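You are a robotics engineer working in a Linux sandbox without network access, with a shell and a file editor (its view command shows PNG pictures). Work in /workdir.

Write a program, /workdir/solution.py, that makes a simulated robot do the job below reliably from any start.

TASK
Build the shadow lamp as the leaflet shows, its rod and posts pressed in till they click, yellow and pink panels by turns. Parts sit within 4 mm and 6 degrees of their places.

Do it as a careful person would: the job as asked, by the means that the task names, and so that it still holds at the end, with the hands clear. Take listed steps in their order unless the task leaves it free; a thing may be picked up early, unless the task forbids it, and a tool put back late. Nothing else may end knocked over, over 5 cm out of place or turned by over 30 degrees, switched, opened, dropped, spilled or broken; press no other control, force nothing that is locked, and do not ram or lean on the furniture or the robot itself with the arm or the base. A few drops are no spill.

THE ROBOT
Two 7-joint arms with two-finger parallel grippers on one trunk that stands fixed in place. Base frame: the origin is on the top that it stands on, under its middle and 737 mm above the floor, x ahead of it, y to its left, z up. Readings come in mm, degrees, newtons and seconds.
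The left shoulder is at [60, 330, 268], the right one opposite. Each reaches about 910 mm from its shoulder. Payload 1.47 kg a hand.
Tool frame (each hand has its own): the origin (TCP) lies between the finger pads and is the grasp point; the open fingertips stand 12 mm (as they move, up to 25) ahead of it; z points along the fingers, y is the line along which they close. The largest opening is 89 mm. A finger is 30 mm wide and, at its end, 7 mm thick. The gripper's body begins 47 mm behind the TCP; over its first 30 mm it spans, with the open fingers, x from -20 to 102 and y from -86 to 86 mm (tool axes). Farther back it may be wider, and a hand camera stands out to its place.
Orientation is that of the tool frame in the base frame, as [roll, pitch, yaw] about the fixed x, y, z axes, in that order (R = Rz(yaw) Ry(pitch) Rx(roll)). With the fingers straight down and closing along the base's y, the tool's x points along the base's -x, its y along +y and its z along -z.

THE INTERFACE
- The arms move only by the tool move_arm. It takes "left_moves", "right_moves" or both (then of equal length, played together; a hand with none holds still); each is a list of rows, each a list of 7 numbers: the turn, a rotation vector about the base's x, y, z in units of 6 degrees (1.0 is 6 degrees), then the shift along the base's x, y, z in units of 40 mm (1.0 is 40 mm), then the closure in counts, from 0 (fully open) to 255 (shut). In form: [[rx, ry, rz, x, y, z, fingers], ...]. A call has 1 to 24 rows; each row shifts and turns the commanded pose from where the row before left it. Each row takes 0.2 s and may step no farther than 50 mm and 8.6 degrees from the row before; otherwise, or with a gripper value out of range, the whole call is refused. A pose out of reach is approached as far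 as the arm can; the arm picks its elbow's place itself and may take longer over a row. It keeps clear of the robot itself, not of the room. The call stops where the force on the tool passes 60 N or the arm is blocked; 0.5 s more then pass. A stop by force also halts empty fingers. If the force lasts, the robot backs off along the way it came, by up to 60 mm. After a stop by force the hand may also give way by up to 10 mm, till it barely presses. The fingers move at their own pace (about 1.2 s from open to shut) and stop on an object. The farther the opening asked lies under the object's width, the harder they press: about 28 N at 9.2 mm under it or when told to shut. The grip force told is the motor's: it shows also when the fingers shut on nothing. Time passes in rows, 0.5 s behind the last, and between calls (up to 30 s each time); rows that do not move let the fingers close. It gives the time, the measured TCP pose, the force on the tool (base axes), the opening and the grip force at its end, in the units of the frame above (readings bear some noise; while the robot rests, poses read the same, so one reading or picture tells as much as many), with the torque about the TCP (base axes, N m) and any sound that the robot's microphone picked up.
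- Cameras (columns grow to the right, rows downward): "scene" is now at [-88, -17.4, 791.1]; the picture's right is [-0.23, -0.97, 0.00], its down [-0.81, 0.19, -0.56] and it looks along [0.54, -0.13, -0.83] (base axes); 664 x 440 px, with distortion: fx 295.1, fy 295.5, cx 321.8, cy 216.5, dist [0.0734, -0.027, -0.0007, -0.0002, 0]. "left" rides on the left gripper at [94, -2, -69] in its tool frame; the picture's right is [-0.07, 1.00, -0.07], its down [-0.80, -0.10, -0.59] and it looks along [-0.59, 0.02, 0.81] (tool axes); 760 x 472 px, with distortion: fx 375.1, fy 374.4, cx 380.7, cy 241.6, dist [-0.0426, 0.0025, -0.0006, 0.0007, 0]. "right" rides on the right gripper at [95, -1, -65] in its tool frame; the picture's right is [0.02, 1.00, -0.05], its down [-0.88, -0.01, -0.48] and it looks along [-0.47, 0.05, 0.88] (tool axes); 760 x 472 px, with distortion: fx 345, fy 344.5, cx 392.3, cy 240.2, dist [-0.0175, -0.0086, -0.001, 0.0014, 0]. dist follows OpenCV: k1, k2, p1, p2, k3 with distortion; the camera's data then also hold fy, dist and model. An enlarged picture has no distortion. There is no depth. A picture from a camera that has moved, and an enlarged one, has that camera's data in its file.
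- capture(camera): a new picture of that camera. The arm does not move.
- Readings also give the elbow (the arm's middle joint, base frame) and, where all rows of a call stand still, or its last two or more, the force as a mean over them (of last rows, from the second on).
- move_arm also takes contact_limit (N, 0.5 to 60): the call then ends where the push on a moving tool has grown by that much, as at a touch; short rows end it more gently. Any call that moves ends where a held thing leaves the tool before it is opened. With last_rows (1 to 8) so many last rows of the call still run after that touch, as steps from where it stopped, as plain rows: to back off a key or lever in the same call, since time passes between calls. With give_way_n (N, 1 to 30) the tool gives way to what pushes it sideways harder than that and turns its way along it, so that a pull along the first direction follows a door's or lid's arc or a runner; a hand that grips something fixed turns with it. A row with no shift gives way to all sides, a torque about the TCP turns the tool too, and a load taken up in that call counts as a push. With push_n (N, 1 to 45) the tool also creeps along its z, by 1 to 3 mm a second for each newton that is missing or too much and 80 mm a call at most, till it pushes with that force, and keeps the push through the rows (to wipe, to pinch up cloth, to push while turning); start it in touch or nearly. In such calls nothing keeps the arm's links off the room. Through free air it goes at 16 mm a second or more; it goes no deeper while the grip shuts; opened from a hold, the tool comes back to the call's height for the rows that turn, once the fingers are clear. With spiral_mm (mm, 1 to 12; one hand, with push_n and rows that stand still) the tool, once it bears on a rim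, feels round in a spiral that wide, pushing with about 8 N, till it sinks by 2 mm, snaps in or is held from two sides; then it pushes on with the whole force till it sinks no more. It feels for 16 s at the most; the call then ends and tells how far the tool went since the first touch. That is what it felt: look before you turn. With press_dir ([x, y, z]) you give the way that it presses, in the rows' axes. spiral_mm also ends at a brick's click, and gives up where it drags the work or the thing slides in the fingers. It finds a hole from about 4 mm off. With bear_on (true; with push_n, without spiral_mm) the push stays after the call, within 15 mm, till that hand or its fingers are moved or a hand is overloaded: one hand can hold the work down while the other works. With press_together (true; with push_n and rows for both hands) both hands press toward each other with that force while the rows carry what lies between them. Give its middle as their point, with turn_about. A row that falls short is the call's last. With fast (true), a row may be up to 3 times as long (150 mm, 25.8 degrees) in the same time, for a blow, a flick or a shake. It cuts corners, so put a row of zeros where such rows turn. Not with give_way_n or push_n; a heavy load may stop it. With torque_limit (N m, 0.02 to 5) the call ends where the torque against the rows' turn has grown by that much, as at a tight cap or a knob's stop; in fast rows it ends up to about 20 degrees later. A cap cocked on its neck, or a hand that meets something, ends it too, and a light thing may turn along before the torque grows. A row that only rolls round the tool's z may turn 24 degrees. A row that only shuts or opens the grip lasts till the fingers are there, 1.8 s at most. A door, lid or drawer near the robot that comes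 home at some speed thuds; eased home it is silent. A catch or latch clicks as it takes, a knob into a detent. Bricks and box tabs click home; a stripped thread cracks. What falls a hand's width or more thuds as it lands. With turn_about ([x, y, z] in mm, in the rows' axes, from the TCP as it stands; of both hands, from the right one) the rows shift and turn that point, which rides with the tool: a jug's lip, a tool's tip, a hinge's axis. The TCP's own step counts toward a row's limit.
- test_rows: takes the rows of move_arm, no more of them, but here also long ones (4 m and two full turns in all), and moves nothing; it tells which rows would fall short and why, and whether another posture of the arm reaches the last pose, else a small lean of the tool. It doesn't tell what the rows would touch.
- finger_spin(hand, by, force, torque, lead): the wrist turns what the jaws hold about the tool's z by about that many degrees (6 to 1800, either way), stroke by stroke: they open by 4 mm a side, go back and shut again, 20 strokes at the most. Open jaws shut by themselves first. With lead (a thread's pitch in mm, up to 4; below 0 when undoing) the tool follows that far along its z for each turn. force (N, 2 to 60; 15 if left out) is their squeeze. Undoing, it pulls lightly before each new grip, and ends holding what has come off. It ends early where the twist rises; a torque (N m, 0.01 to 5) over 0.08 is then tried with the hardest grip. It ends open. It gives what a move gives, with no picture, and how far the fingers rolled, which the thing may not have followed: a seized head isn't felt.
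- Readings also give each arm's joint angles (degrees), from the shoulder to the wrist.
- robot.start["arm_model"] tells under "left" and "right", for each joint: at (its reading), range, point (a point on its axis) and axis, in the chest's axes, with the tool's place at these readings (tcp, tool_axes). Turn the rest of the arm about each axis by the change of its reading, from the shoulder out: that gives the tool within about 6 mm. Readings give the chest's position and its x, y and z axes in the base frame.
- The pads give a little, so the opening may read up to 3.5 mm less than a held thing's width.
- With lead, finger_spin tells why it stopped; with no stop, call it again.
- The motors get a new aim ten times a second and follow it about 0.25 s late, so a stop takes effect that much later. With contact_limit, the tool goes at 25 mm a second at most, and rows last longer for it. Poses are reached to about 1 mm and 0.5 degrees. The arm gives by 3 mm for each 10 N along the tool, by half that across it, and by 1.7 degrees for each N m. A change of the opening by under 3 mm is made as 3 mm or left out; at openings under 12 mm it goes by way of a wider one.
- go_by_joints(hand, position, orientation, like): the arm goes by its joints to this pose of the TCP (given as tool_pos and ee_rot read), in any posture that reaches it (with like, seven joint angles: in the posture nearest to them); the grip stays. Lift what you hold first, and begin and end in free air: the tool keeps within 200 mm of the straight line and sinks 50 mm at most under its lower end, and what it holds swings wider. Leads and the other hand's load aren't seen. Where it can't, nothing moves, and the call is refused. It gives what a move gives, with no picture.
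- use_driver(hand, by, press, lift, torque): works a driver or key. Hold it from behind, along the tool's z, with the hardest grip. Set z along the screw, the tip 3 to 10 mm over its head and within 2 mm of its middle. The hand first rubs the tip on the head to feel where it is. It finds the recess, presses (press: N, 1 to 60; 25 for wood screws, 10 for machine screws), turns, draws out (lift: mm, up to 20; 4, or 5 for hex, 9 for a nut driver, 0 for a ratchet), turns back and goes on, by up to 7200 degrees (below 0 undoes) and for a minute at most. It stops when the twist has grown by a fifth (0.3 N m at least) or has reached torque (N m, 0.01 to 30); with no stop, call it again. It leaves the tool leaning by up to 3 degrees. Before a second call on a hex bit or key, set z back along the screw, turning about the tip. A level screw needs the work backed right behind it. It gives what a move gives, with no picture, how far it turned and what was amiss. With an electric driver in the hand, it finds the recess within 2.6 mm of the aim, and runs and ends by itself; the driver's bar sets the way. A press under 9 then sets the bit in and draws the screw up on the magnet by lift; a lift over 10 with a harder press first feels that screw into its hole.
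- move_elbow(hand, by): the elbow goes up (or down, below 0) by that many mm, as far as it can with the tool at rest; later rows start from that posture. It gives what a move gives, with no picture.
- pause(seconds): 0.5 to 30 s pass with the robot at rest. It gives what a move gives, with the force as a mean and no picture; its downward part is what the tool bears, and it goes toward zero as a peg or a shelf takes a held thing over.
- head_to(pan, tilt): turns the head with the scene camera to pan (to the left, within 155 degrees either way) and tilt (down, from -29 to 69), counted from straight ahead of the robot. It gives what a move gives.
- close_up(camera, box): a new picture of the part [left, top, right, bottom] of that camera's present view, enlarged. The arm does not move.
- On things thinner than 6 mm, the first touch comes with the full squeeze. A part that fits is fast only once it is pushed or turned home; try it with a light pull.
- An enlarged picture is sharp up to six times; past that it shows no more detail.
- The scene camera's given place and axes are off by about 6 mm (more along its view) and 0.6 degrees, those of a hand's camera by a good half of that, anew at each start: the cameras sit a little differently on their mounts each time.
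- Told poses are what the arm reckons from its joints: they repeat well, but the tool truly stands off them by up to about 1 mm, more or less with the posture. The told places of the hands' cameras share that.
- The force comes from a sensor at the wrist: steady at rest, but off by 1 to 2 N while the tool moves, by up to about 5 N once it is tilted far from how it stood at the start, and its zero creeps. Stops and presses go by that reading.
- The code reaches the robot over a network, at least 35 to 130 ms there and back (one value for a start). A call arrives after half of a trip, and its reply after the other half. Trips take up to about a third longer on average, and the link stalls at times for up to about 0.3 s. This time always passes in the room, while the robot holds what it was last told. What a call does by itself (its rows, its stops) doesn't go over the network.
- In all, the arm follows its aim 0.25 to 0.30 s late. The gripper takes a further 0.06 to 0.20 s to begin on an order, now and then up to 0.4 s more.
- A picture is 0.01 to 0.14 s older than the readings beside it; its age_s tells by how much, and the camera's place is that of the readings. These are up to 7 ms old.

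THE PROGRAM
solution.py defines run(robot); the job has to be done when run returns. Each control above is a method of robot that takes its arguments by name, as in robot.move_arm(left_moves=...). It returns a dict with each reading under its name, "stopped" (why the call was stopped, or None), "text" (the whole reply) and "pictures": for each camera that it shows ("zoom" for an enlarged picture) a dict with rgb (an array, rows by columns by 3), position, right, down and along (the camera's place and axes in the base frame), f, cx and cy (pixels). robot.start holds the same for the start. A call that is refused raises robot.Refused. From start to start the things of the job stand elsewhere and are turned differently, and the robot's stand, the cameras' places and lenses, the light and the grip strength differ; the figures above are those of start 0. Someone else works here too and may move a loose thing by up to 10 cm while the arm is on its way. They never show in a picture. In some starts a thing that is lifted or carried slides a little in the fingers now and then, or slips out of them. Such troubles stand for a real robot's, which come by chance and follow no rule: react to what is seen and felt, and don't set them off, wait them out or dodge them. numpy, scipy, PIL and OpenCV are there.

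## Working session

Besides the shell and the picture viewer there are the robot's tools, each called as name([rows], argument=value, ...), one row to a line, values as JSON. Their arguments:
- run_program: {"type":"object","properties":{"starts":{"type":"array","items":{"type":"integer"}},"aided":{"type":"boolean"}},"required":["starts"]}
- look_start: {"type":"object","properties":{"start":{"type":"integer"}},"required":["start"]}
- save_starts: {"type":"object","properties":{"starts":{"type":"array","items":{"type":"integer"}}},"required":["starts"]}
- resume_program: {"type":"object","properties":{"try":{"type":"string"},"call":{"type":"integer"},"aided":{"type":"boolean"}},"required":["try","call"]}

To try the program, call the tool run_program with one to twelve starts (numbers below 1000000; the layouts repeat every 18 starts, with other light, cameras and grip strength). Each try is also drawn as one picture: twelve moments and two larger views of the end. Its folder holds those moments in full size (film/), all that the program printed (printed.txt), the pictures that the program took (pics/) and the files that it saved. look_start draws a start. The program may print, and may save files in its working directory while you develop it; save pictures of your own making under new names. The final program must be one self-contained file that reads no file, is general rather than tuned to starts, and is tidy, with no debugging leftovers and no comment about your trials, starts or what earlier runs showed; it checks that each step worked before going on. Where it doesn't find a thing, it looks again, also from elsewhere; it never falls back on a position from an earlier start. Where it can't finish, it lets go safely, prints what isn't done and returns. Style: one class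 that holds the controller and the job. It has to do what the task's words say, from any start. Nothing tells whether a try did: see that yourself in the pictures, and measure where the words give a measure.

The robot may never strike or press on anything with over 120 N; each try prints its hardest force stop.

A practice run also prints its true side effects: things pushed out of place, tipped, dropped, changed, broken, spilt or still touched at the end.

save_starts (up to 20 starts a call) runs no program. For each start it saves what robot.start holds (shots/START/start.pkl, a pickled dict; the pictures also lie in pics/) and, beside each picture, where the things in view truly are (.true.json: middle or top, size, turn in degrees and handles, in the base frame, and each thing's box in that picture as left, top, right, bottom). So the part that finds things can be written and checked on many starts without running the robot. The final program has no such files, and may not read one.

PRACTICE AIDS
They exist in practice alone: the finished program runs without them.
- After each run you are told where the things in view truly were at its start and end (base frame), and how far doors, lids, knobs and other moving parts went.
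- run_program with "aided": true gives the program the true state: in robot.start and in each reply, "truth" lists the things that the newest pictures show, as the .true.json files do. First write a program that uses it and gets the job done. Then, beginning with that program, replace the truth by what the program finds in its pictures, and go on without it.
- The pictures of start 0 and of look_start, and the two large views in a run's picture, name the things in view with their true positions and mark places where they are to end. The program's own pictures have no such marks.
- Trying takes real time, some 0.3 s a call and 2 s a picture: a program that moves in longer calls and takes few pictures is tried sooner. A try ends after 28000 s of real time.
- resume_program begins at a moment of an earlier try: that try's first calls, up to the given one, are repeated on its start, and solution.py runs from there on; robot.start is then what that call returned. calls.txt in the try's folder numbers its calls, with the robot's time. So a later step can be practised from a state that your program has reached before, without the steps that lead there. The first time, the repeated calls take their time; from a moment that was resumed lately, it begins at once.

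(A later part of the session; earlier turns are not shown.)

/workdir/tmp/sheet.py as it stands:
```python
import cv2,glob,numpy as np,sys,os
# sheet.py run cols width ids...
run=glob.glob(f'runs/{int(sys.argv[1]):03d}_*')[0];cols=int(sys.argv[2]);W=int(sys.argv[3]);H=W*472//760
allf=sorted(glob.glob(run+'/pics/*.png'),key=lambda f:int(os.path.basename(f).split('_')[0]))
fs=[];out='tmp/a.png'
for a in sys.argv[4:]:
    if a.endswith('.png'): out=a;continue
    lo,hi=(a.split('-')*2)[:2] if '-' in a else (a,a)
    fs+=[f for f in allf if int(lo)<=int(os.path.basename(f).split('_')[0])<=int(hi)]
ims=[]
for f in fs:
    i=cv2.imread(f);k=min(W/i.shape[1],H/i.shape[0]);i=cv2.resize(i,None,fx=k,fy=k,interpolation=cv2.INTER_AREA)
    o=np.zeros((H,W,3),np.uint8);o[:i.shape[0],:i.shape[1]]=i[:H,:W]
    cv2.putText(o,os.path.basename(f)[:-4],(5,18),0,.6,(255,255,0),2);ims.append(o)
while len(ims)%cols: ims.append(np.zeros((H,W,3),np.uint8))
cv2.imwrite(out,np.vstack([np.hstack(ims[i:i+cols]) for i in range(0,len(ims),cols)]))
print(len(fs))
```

View /workdir/tmp/a.png

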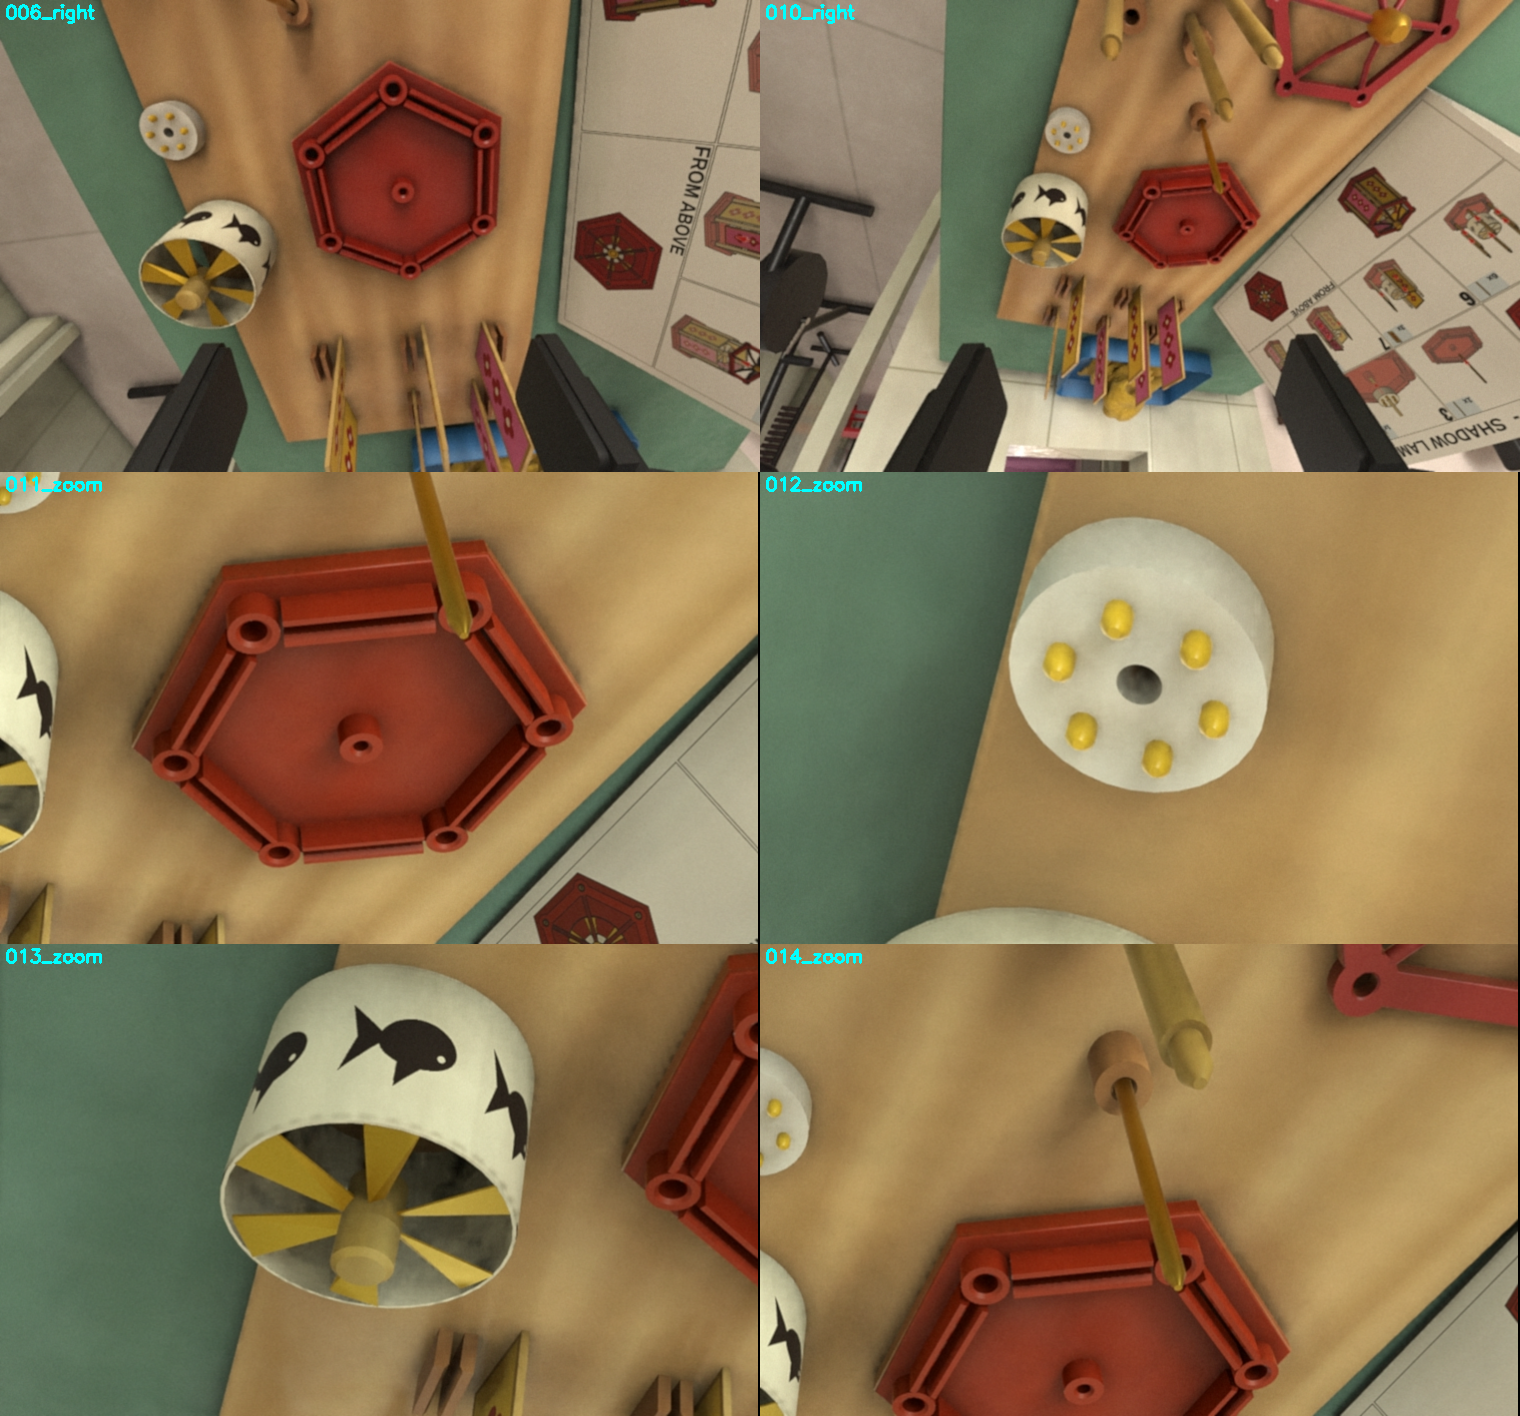

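View /workdir/tmp/b.png

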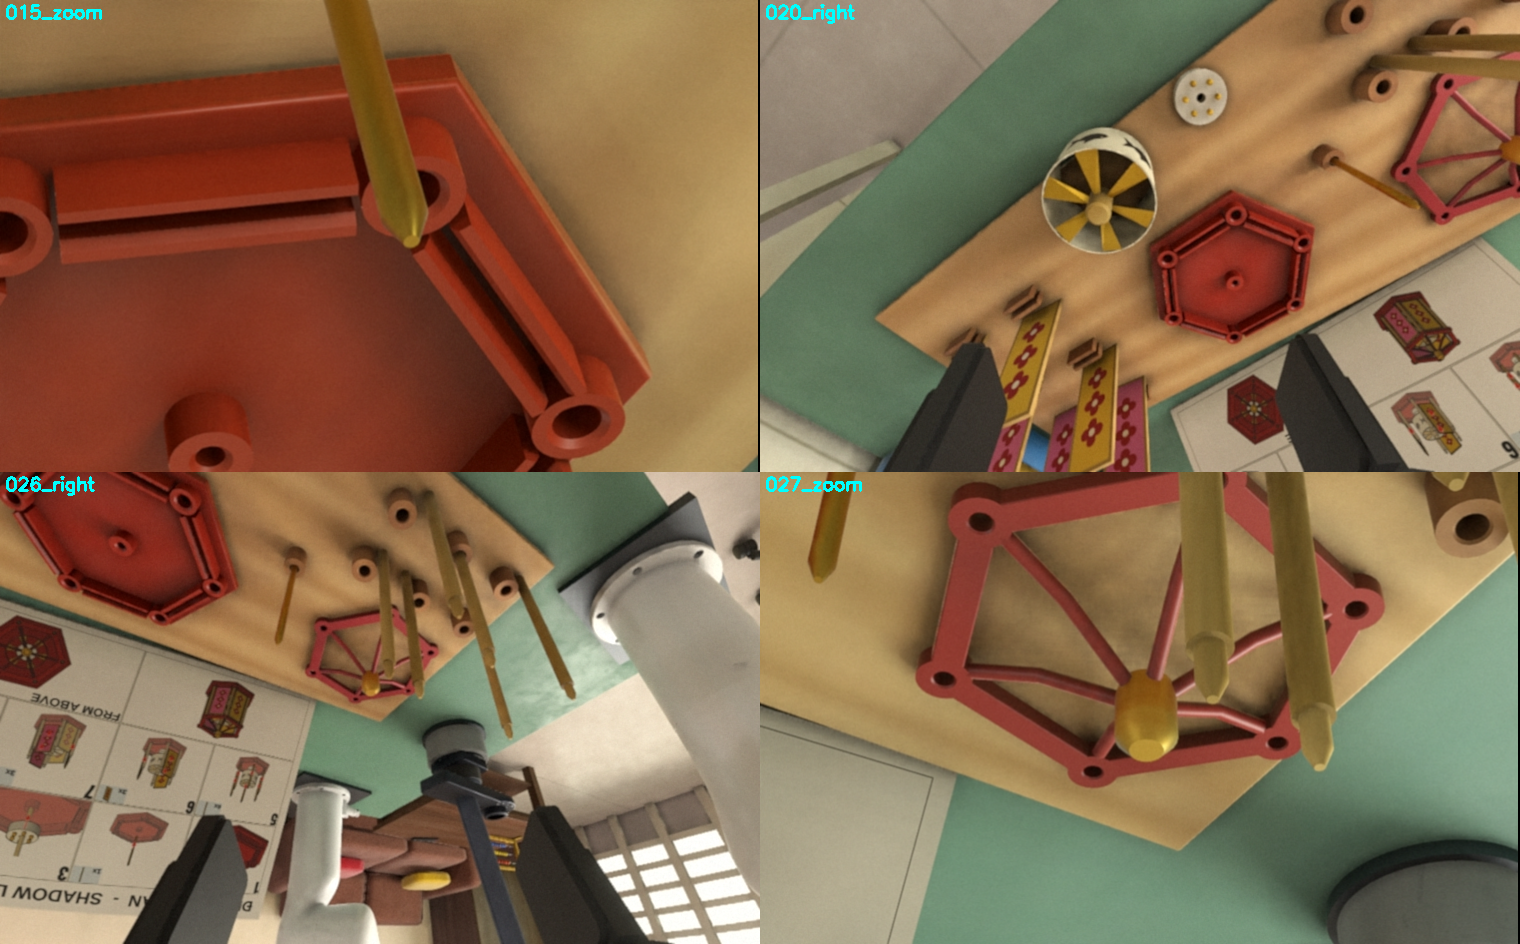

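View /workdir/tmp/c.png

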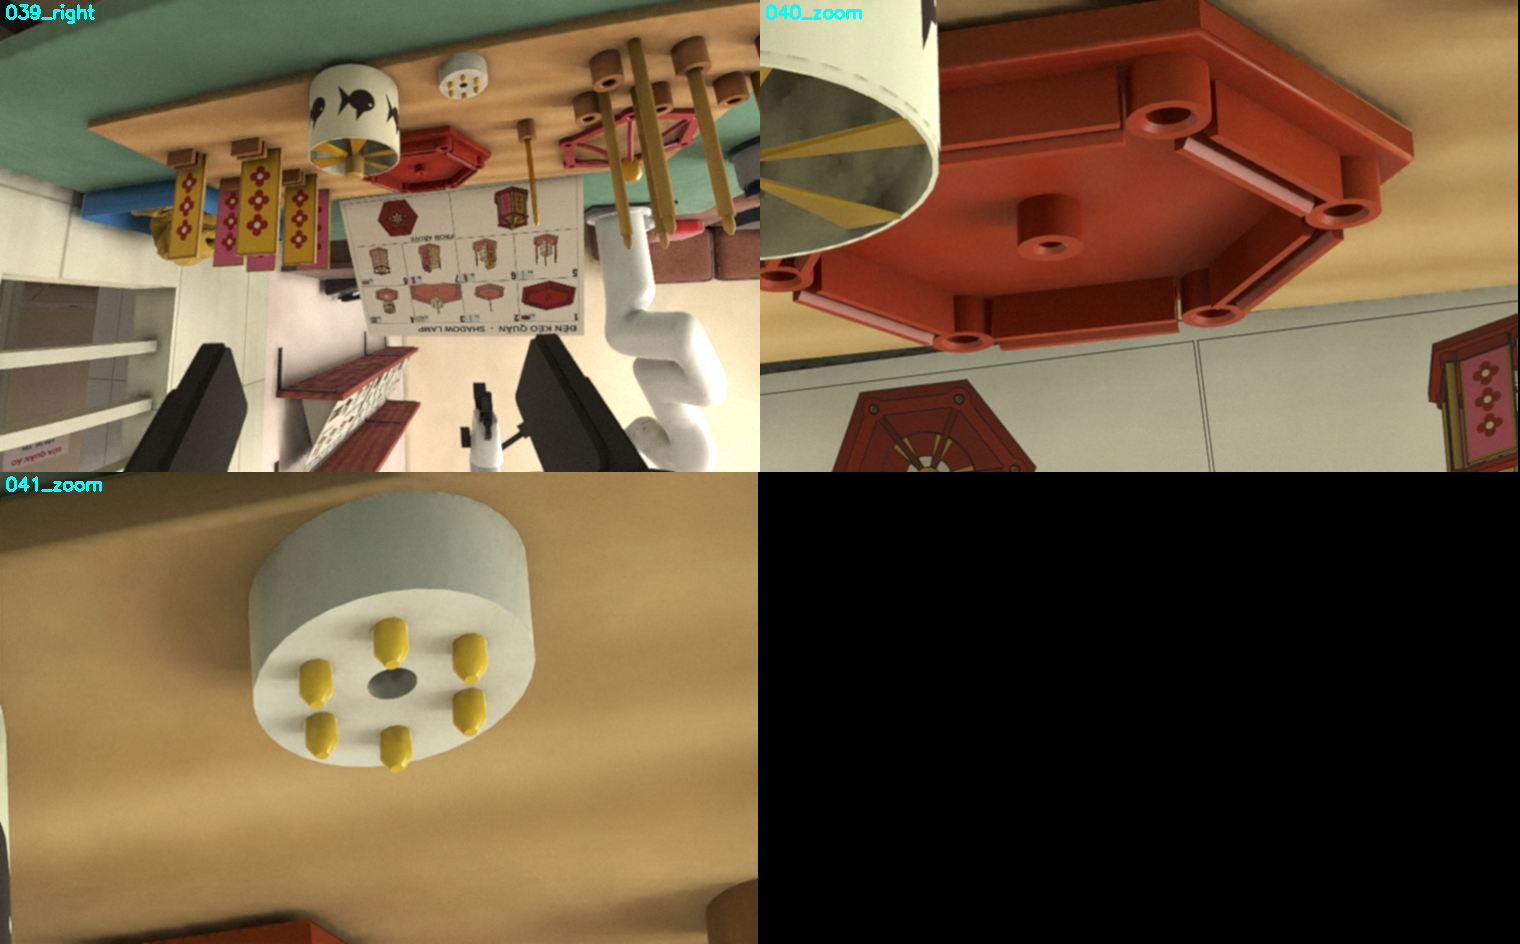

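```bash
cd /workdir && python3 tmp/sheet.py 4 2 760 7 22 29 30 34 42 43 44
```

```text
8
```

View /workdir/tmp/a.png

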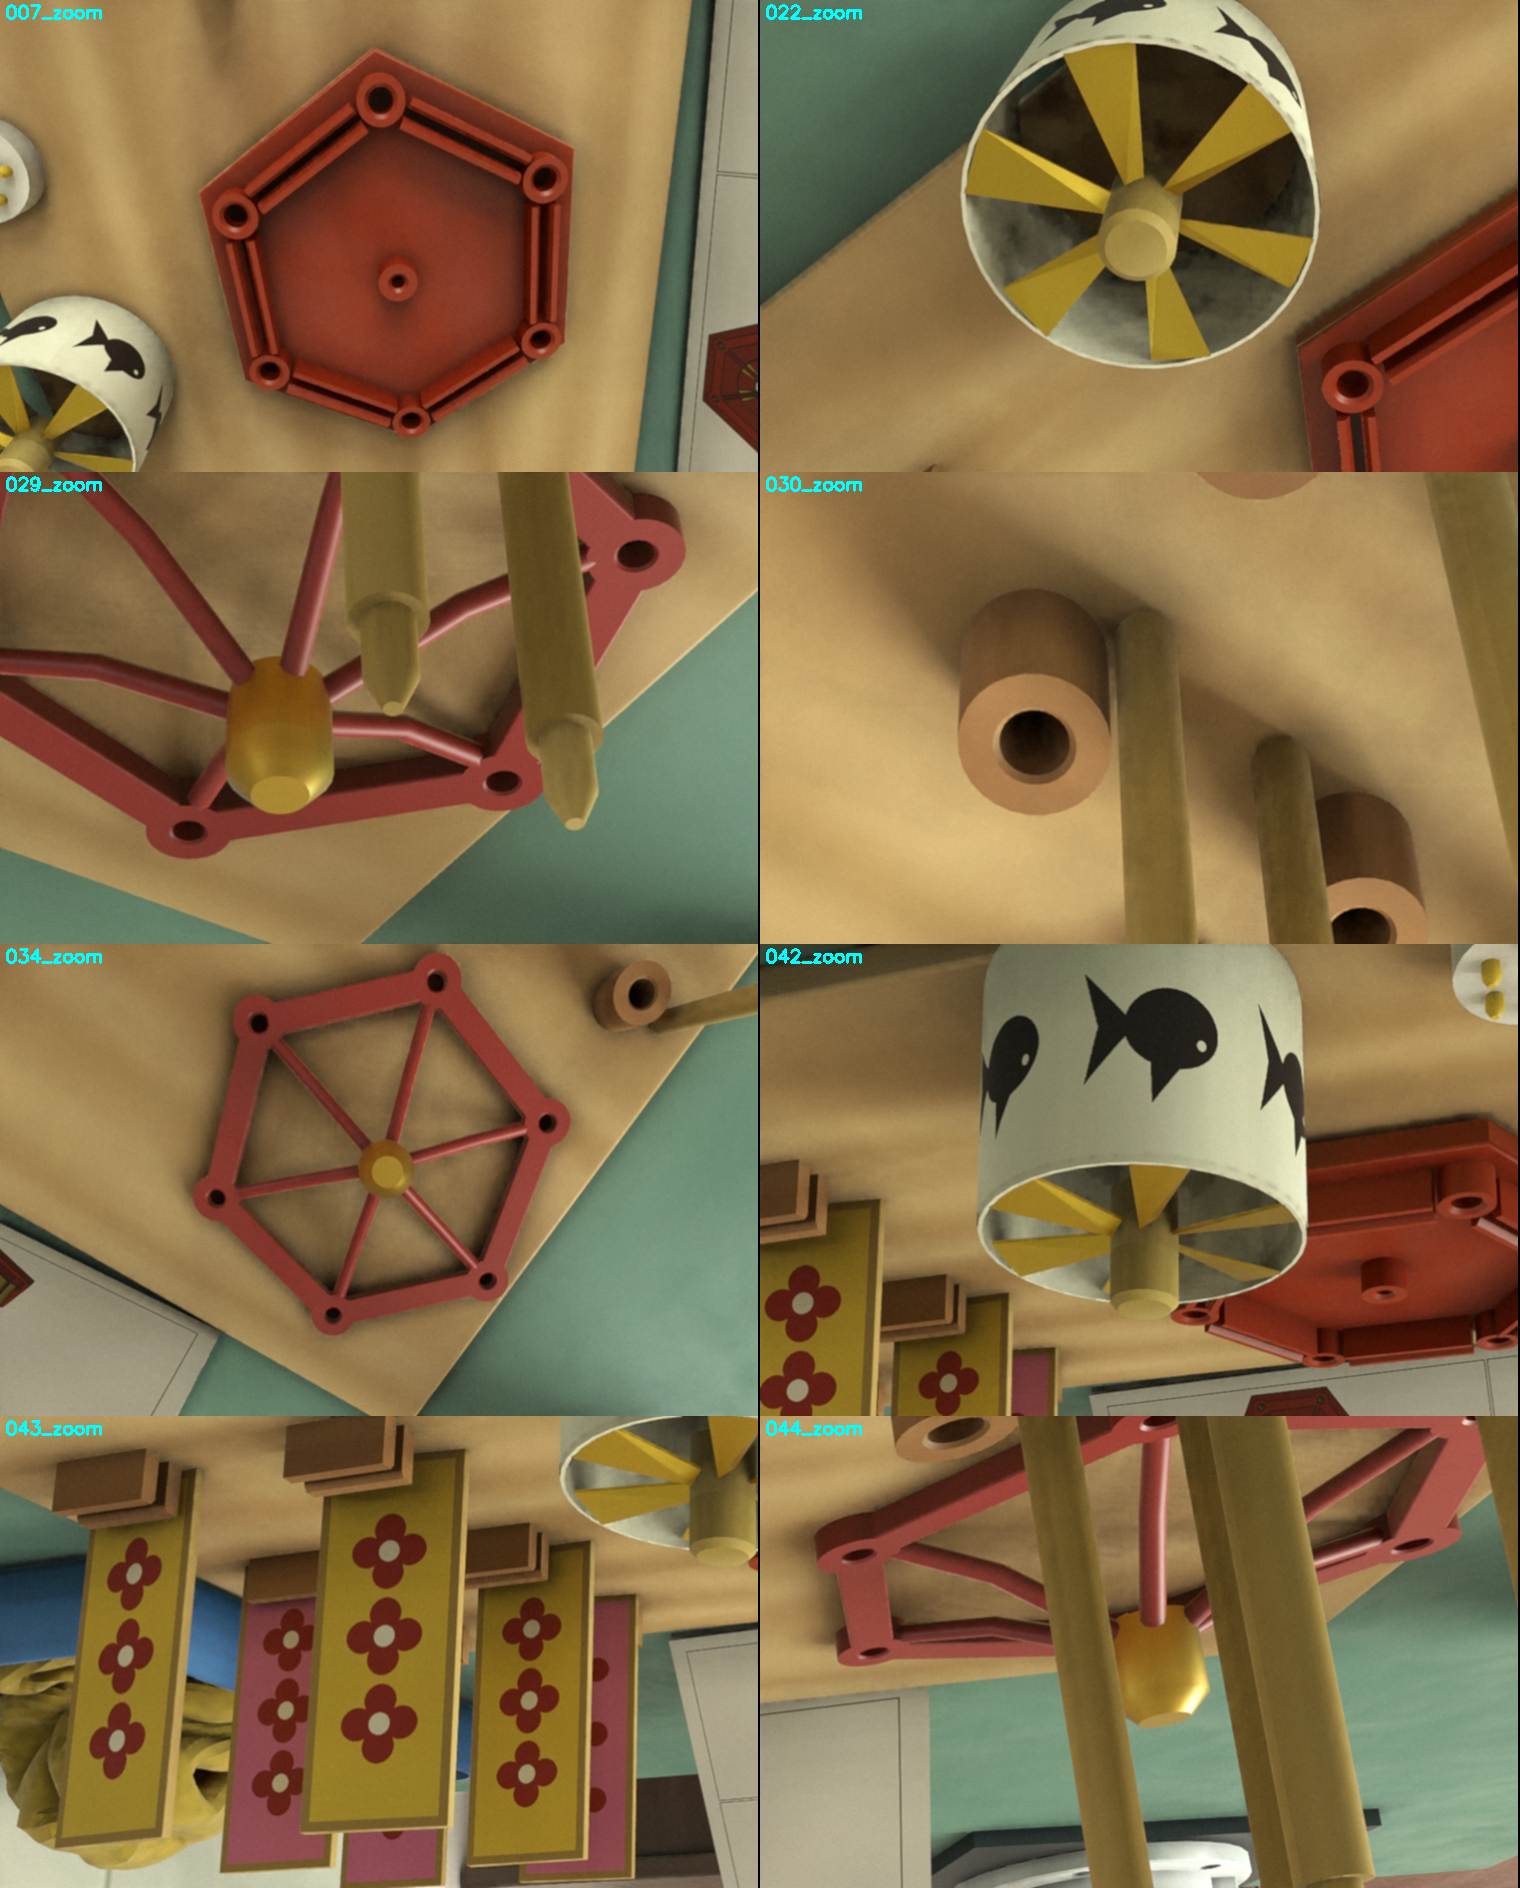

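save_starts(starts=[18,19,20,21,22,23,24,25,26,27,28,29,30,31,32,33,34,35,46,64])

```text
shots/18: start.pkl, pics/000_scene.true.json, pics/000_right.true.json, pics/000_left.true.json
shots/19: start.pkl, pics/000_scene.true.json, pics/000_right.true.json, pics/000_left.true.json
shots/20: start.pkl, pics/000_scene.true.json, pics/000_right.true.json, pics/000_left.true.json
shots/21: start.pkl, pics/000_scene.true.json, pics/000_right.true.json, pics/000_left.true.json
shots/22: start.pkl, pics/000_scene.true.json, pics/000_right.true.json, pics/000_left.true.json
shots/23: start.pkl, pics/000_scene.true.json, pics/000_right.true.json, pics/000_left.true.json
shots/24: start.pkl, pics/000_scene.true.json, pics/000_right.true.json, pics/000_left.true.json
shots/25: start.pkl, pics/000_scene.true.json, pics/000_right.true.json, pics/000_left.true.json
shots/26: start.pkl, pics/000_scene.true.json, pics/000_right.true.json, pics/000_left.true.json
shots/27: start.pkl, pics/000_scene.true.json, pics/000_right.true.json, pics/000_left.true.json
shots/28: start.pkl, pics/000_scene.true.json, pics/000_right.true.json, pics/000_left.true.json
shots/29: start.pkl, pics/000_scene.true.json, pics/000_right.true.json, pics/000_left.true.json
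shots/30: start.pkl, pics/000_scene.true.json, pics/000_right.true.json, pics/000_left.true.json
shots/31: start.pkl, pics/000_scene.true.json, pics/000_right.true.json, pics/000_left.true.json
shots/32: start.pkl, pics/000_scene.true.json, pics/000_right.true.json, pics/000_left.true.json
shots/33: start.pkl, pics/000_scene.true.json, pics/000_right.true.json, pics/000_left.true.json
shots/34: start.pkl, pics/000_scene.true.json, pics/000_right.true.json, pics/000_left.true.json
shots/35: start.pkl, pics/000_scene.true.json, pics/000_right.true.json, pics/000_left.true.json
start 46: the simulator could not run this start; take another
shots/64: start.pkl, pics/000_scene.true.json, pics/000_right.true.json, pics/000_left.true.json
```

```bash
cd /workdir && cat > tmp/lay.py <<'E'
import json,sys
for s in map(int,sys.argv[1:]):
    t=json.load(open(f'shots/{s}/pics/000_scene.true.json'))['things']
    print(s,[x['size'][2] for x in t if 'post' in x['name']][0],' '.join(f"{x['name'].split()[0][0]+x['name'].split()[-1][:3]}({x['centre'][0]:.0f},{x['centre'][1]:.0f}"+(f",{x['yaw']%180:.0f}" if 'panel' in x['name'] else '')+(f",T{x['tilt']}" if x['tilt'] else '')+")" for x in t))
E
python3 tmp/lay.py 18 19 24 28 46 64 30; cat > tmp/tilts.py <<'E'
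import json,glob
for s in sorted(int(f.split('/')[1]) for f in glob.glob('shots/*')):
    t=json.load(open(f'shots/{s}/pics/000_scene.true.json'))['things']
    z=sorted(x['foot_top_z'][0] for x in t)[8]
    o=[(x['name'],x['tilt'],x['foot_top_z'][0]-z) for x in t if x['tilt'] or abs(x['foot_top_z'][0]-z)>1]
    if o or len(t)!=16: print(s,s%18,len(t),o)
E
python3 tmp/tilts.py
```

```text
18 155.0 wrin(448,-225) sdru(547,-206) ypan(672,-26,8) ppan(673,36,0) ypan(786,-111,15) ppan(763,39,5) ypan(688,-115,1) ppan(776,-32,7) lroo(238,-66) brod(373,-126) bpos(193,-246) bpos(270,-229) bpos(317,-240) bpos(183,-186) bpos(284,-177) bpos(314,-179)
19 156.0 wrin(470,-126) sdru(572,-11) ypan(524,185,54) ppan(453,238,51) ypan(514,317,60) ppan(673,207,54) ypan(601,226,47) ppan(621,95,47) lroo(193,-205) brod(357,-113) bpos(323,-310) bpos(352,-250) bpos(393,-212) bpos(292,-237) bpos(329,-216) bpos(347,-153)
24 157.0 wrin(743,86,T22) sdru(580,14) ypan(578,195,41) ppan(530,257,45) ypan(653,108,53) ppan(601,321,31) ypan(664,253,39) ppan(723,179,44) lroo(214,-60) brod(371,-79) bpos(276,-239) bpos(330,-177) bpos(396,-135) bpos(254,-178) bpos(290,-141) bpos(329,-113)
28 159.0 wrin(471,-137) sdru(579,-14) ypan(817,242,139,T90) ppan(817,232,139,T90) ypan(632,79,40) ppan(835,134,69,T94) lroo(210,-96) brod(365,-74) bpos(287,-271) bpos(317,-256) bpos(354,-218) bpos(251,-219) bpos(283,-194) bpos(331,-153) llea(551,278,T106) sbas(440,32)
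6 6 16 [('white light ring', 23, -13.0)]
10 10 16 [('yellow lamp panel', 90, 0.0), ('pink lamp panel', 3, 0.0), ('yellow lamp panel', 1, 0.0), ('pink lamp panel', 10, 0.0), ('yellow lamp panel', 99, -12.0), ('pink lamp panel', 3, 0.0)]
12 12 16 [('white light ring', 20, -13.0)]
24 6 16 [('white light ring', 22, -13.0)]
28 10 16 [('yellow lamp panel', 90, -12.0), ('pink lamp panel', 90, -8.0), ('pink lamp panel', 94, -12.0), ('leaflet', 106, -48.0)]
30 12 16 [('white light ring', 0, -11.0)]
64 10 16 [('yellow lamp panel', 70, -2.0), ('yellow lamp panel', 3, 0.0), ('pink lamp panel', 3, 0.0)]Traceback (most recent call last):
  File "/workdir/tmp/lay.py", line 3, in <module>
    t=json.load(open(f'shots/{s}/pics/000_scene.true.json'))['things']
                ~~~~^^^^^^^^^^^^^^^^^^^^^^^^^^^^^^^^^^^^^^^
FileNotFoundError: [Errno 2] No such file or directory: 'shots/46/pics/000_scene.true.json'
```

```bash
cd /workdir && python3 tmp/lay.py 64 30; python3 -c "
import json,cv2,pickle,numpy as np
for x in json.load(open('shots/28/pics/000_scene.true.json'))['things'][-2:]: print(x)
ims=[]
for s in (10,28,64):
    d=pickle.load(open(f'shots/{s}/start.pkl','rb'))['pictures']
    ims.append(np.hstack([cv2.resize(d[c]['rgb'][:,:,::-1],(600,380)) for c in ('scene','left')]))
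cv2.imwrite('tmp/a.png',np.vstack(ims))
from scipy.spatial.transform import Rotation as Rot
for s in list(range(0,36,3)):
    d=pickle.load(open(f'shots/{s}/start.pkl','rb'))
    for h in ('left','right'):
        c=d['pictures'][h];R=Rot.from_euler('xyz',d[h+'_ee_rot'],degrees=True).inv()
        print(s,h[0],R.apply(c['position']-d[h+'_tool_pos']).round(),R.apply(c['along']).round(2),c['f'],np.round(d[h+'_joint angles']).astype(int),end=' | ')
    print()
"
```

```text
64 159.0 wrin(493,-122) sdru(586,-20) ypan(571,350,139,T70) ppan(580,145,39) ypan(641,70,39) ppan(595,282,38) ypan(658,204,39,T3) ppan(719,128,39,T3) lroo(208,-89) brod(357,-97) bpos(275,-281) bpos(321,-259) bpos(373,-202) bpos(238,-235) bpos(287,-196) bpos(337,-156)
30 152.0 wrin(536,-66) sdru(558,56) ypan(656,271,58) ppan(531,234,51) ypan(603,176,51) ppan(600,303,50) ypan(537,357,41) ppan(459,293,51) lroo(221,-69) brod(372,-50) bpos(338,-238) bpos(365,-156) bpos(407,-130) bpos(299,-199) bpos(338,-124) bpos(364,-95)
{'name': 'leaflet', 'centre': [551.0, 278.0, 106.0], 'size': [420.0, 193.0, 265.0], 'yaw': 92.0, 'tilt': 106, 'foot_top_z': [-41.0, 253.0], 'box': [142, 76, 310, 202]}
{'name': 'shadow lamp base', 'centre': [440.0, 32.0, 20.0], 'size': [189.0, 163.0, 25.0], 'yaw': 21.0, 'tilt': 0, 'foot_top_z': [7.0, 32.0], 'box': [287, 174, 352, 228]}
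0 l [ 92.  -2. -70.] [-0.59  0.02  0.81] 375.1 [  34  -12    4  111    1   82 -142] | 0 r [ 95.  -1. -64.] [-0.48  0.05  0.88] 345.0 [ 30  33 -41  82  22  73 167] | 
3 l [ 85.  -3. -66.] [-0.49 -0.04  0.87] 294.4 [  28   11   14   93   -3   76 -137] | 3 r [ 90.  -1. -61.] [-0.5  -0.05  0.87] 323.4 [-54 -29  32 121  15  85 153] | 
6 l [ 88.   4. -62.] [-0.55  0.01  0.83] 291.2 [  52  -29  -30  134  -15   72 -151] | 6 r [ 86.  -2. -66.] [-0.51  0.04  0.86] 298.8 [  64  -35  -52  129  -28   76 -155] | 
9 l [ 92.  -2. -65.] [-0.46 -0.05  0.89] 396.9 [  48  -18  -10  121   -3   76 -142] | 9 r [ 85.  -3. -65.] [-0.51  0.02  0.86] 291.6 [ -40   41   59   81  -35   78 -160] | 
12 l [ 93.   4. -67.] [-0.51 -0.04  0.86] 299.4 [  38  -18  -14  126   -5   71 -154] | 12 r [ 85.  -5. -62.] [-0.51 -0.04  0.86] 321.2 [ 106  -43  -81  103  -42   87 -149] | 
15 l [ 87.   3. -64.] [-0.52 -0.03  0.86] 361.2 [  56  -12  -28  123   -6   67 -149] | 15 r [ 94.  -2. -66.] [-0.44 -0.04  0.9 ] 379.3 [ 104  -38  -85  107  -38   80 -152] | 
18 l [ 94.   5. -69.] [-0.44  0.    0.9 ] 333.4 [   7   22   32   86  -12   75 -140] | 18 r [ 88.   2. -63.] [-0.51  0.04  0.86] 383.0 [  68  -39  -54  129  -31   78 -152] | 
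21 l [ 89.   3. -64.] [-0.56 -0.    0.83] 364.4 [  25   17   16   86   -5   78 -138] | 21 r [ 93.  -5. -68.] [-0.51  0.02  0.86] 290.4 [-64 -21  34 127  12  71 144] | 
24 l [ 85.  -6. -64.] [-0.56  0.02  0.83] 389.6 [  68  -24  -41  128  -16   71 -145] | 24 r [ 86.   4. -66.] [-0.51  0.03  0.86] 342.4 [ 106  -45  -81  105  -44   86 -148] | 
27 l [ 85.   3. -64.] [-0.54  0.06  0.84] 347.4 [  49  -20  -12  121   -4   78 -142] | 27 r [ 86.  -6. -68.] [-0.45  0.04  0.89] 356.3 [ -40   41   59   81  -35   78 -160] | 
30 l [ 90.   4. -68.] [-0.46 -0.07  0.88] 304.8 [  42  -31  -22  125  -11   85 -156] | 30 r [ 88.  -4. -66.] [-0.52 -0.01  0.86] 326.1 [-105  -26   95  112   28   68  160] | 
33 l [ 90.  -1. -65.] [-0.49  0.03  0.87] 342.0 [  40  -19   -5  125   -2   74 -144] | 33 r [ 89.   0. -68.] [-0.54  0.01  0.84] 373.9 [ 104  -36  -83  101  -36   85 -154] | 
```

View /workdir/tmp/a.png

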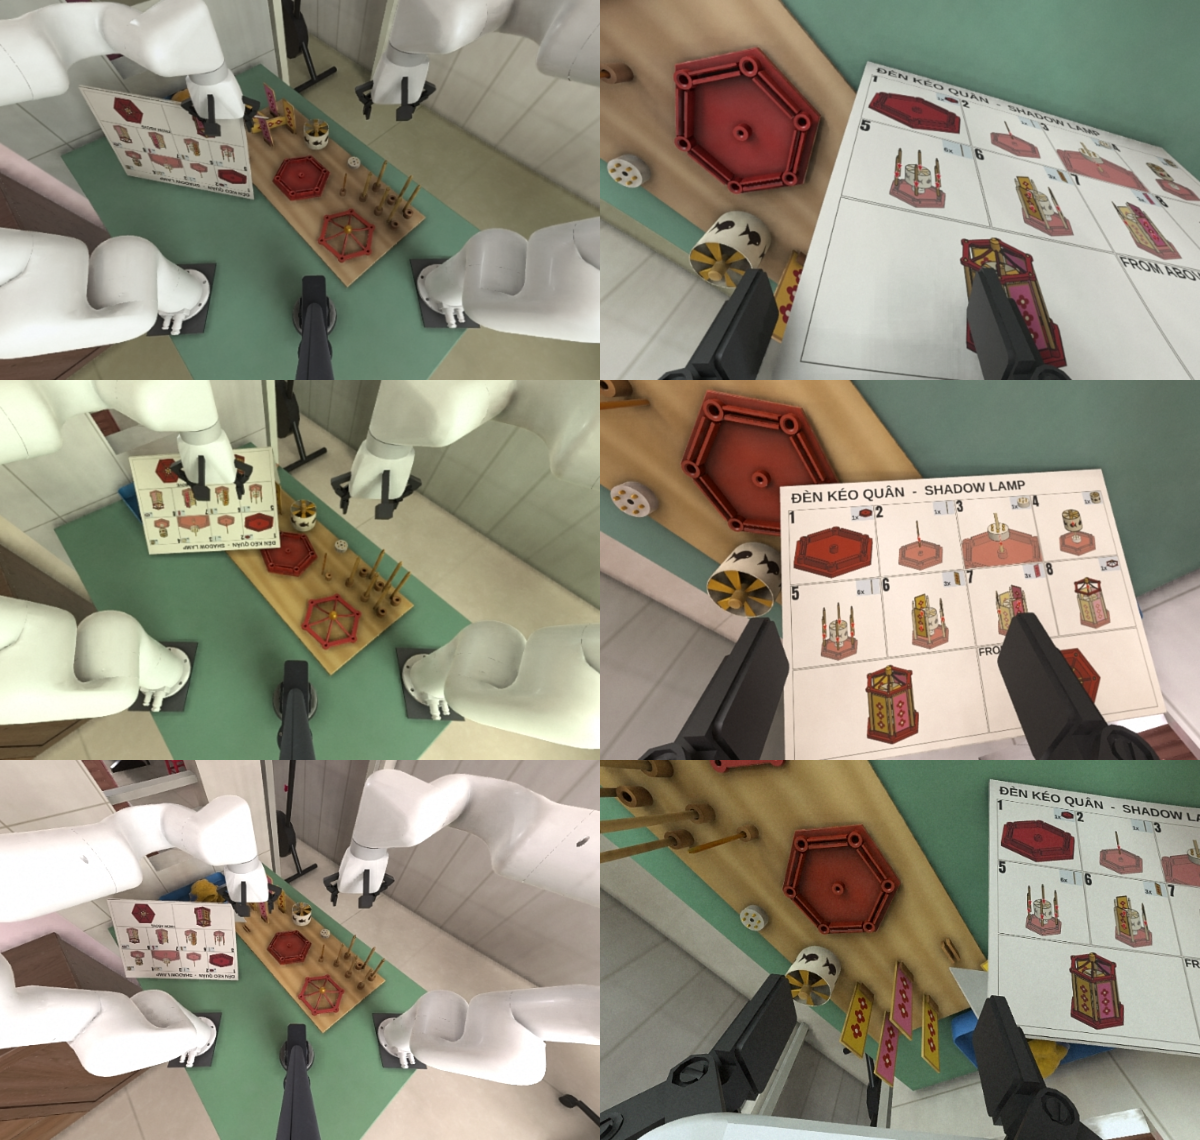

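```bash
cd /workdir && cat > tmp/ratio.py <<'E'
import json,numpy as np
rows=[]
for s in range(18):
    t=json.load(open(f'shots/{s}/pics/000_scene.true.json'))['things']
    d={x['name'].split()[-1]:x['size'] for x in t}
    rows.append(sum([d[k] for k in ('post','roof','panel','rod','drum','ring')],[]))
A=np.array(rows);u,s,vt=np.linalg.svd(A);v=vt[0]/vt[0][2]*160
print(v.round(2).reshape(-1,3)); print((A@v/(v@v)).round(4))
E
python3 tmp/ratio.py
cat > tmp/tri.py <<'E'
import json,numpy as np,glob
def cam(run,i):
    f=glob.glob(f'runs/{run:03d}_*/pics/{i:03d}_*[tem].json');f=[x for x in f if 'true' not in x][0];return json.load(open(f))
def ray(c,u,v):
    d=np.array(c['right'])*(u-c['cx'])/c['f']+np.array(c['down'])*(v-c['cy'])/c.get('fy',c['f'])+np.array(c['along']);return np.array(c['position']),d/np.linalg.norm(d)
def tri(run,*obs):
    A=np.zeros((3,3));b=np.zeros(3);rs=[ray(cam(run,i),u,v) for i,u,v in obs]
    for p,d in rs: M=np.eye(3)-np.outer(d,d);A+=M;b+=M@p
    X=np.linalg.solve(A,b);return X.round(1),[round(float(np.linalg.norm(np.cross(X-p,d))),1) for p,d in rs]
def onz(run,i,u,v,z):
    p,d=ray(cam(run,i),u,v);return (p+d*(z-p[2])/d[2]).round(1)
if __name__=='__main__':
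    print(tri(4,(7,398,282),(11,361,274),(40,291,244)))
    print(tri(4,(7,381,99),(11,464,138)),tri(4,(7,236,215),(11,254,159),(40,408,118)),tri(4,(7,544,177),(11,548,255)),tri(4,(7,411,421),(11,279,381)))
E
python3 tmp/tri.py; ls runs/004_start0/pics | head -20
```

```text
[[  9.87   9.87 160.  ]
 [172.63 149.46  56.66]
 [ 54.63   4.06 138.58]
 [  6.09   5.42 122.  ]
 [ 84.85  84.85  86.77]
 [ 40.93  38.9   21.48]]
[0.9682 0.9753 0.9812 0.9735 0.9525 0.9812 0.9786 1.0114 1.0179 1.0225
 0.9955 0.9863 0.9486 0.9566 1.0249 0.9765 0.9812 1.0053]
(array([490.1, -54. ,  16. ]), [1.3, 0.6, 0.7])
(array([413.5, -64.1,  18.5]), [1.5, 1.5]) (array([ 460.1, -123.5,   17. ]), [1.9, 0.4, 1.6]) (array([443. ,   5.1,  17.3]), [1.7, 1.7]) (array([564.2, -45.3,  16.7]), [0.5, 0.5])
000_left.json
000_left.png
000_right.json
000_right.png
000_scene.json
000_scene.png
006_right.json
006_right.png
007_zoom.json
007_zoom.png
010_right.json
010_right.png
011_zoom.json
011_zoom.png
012_zoom.json
012_zoom.png
013_zoom.json
013_zoom.png
014_zoom.json
014_zoom.png
```

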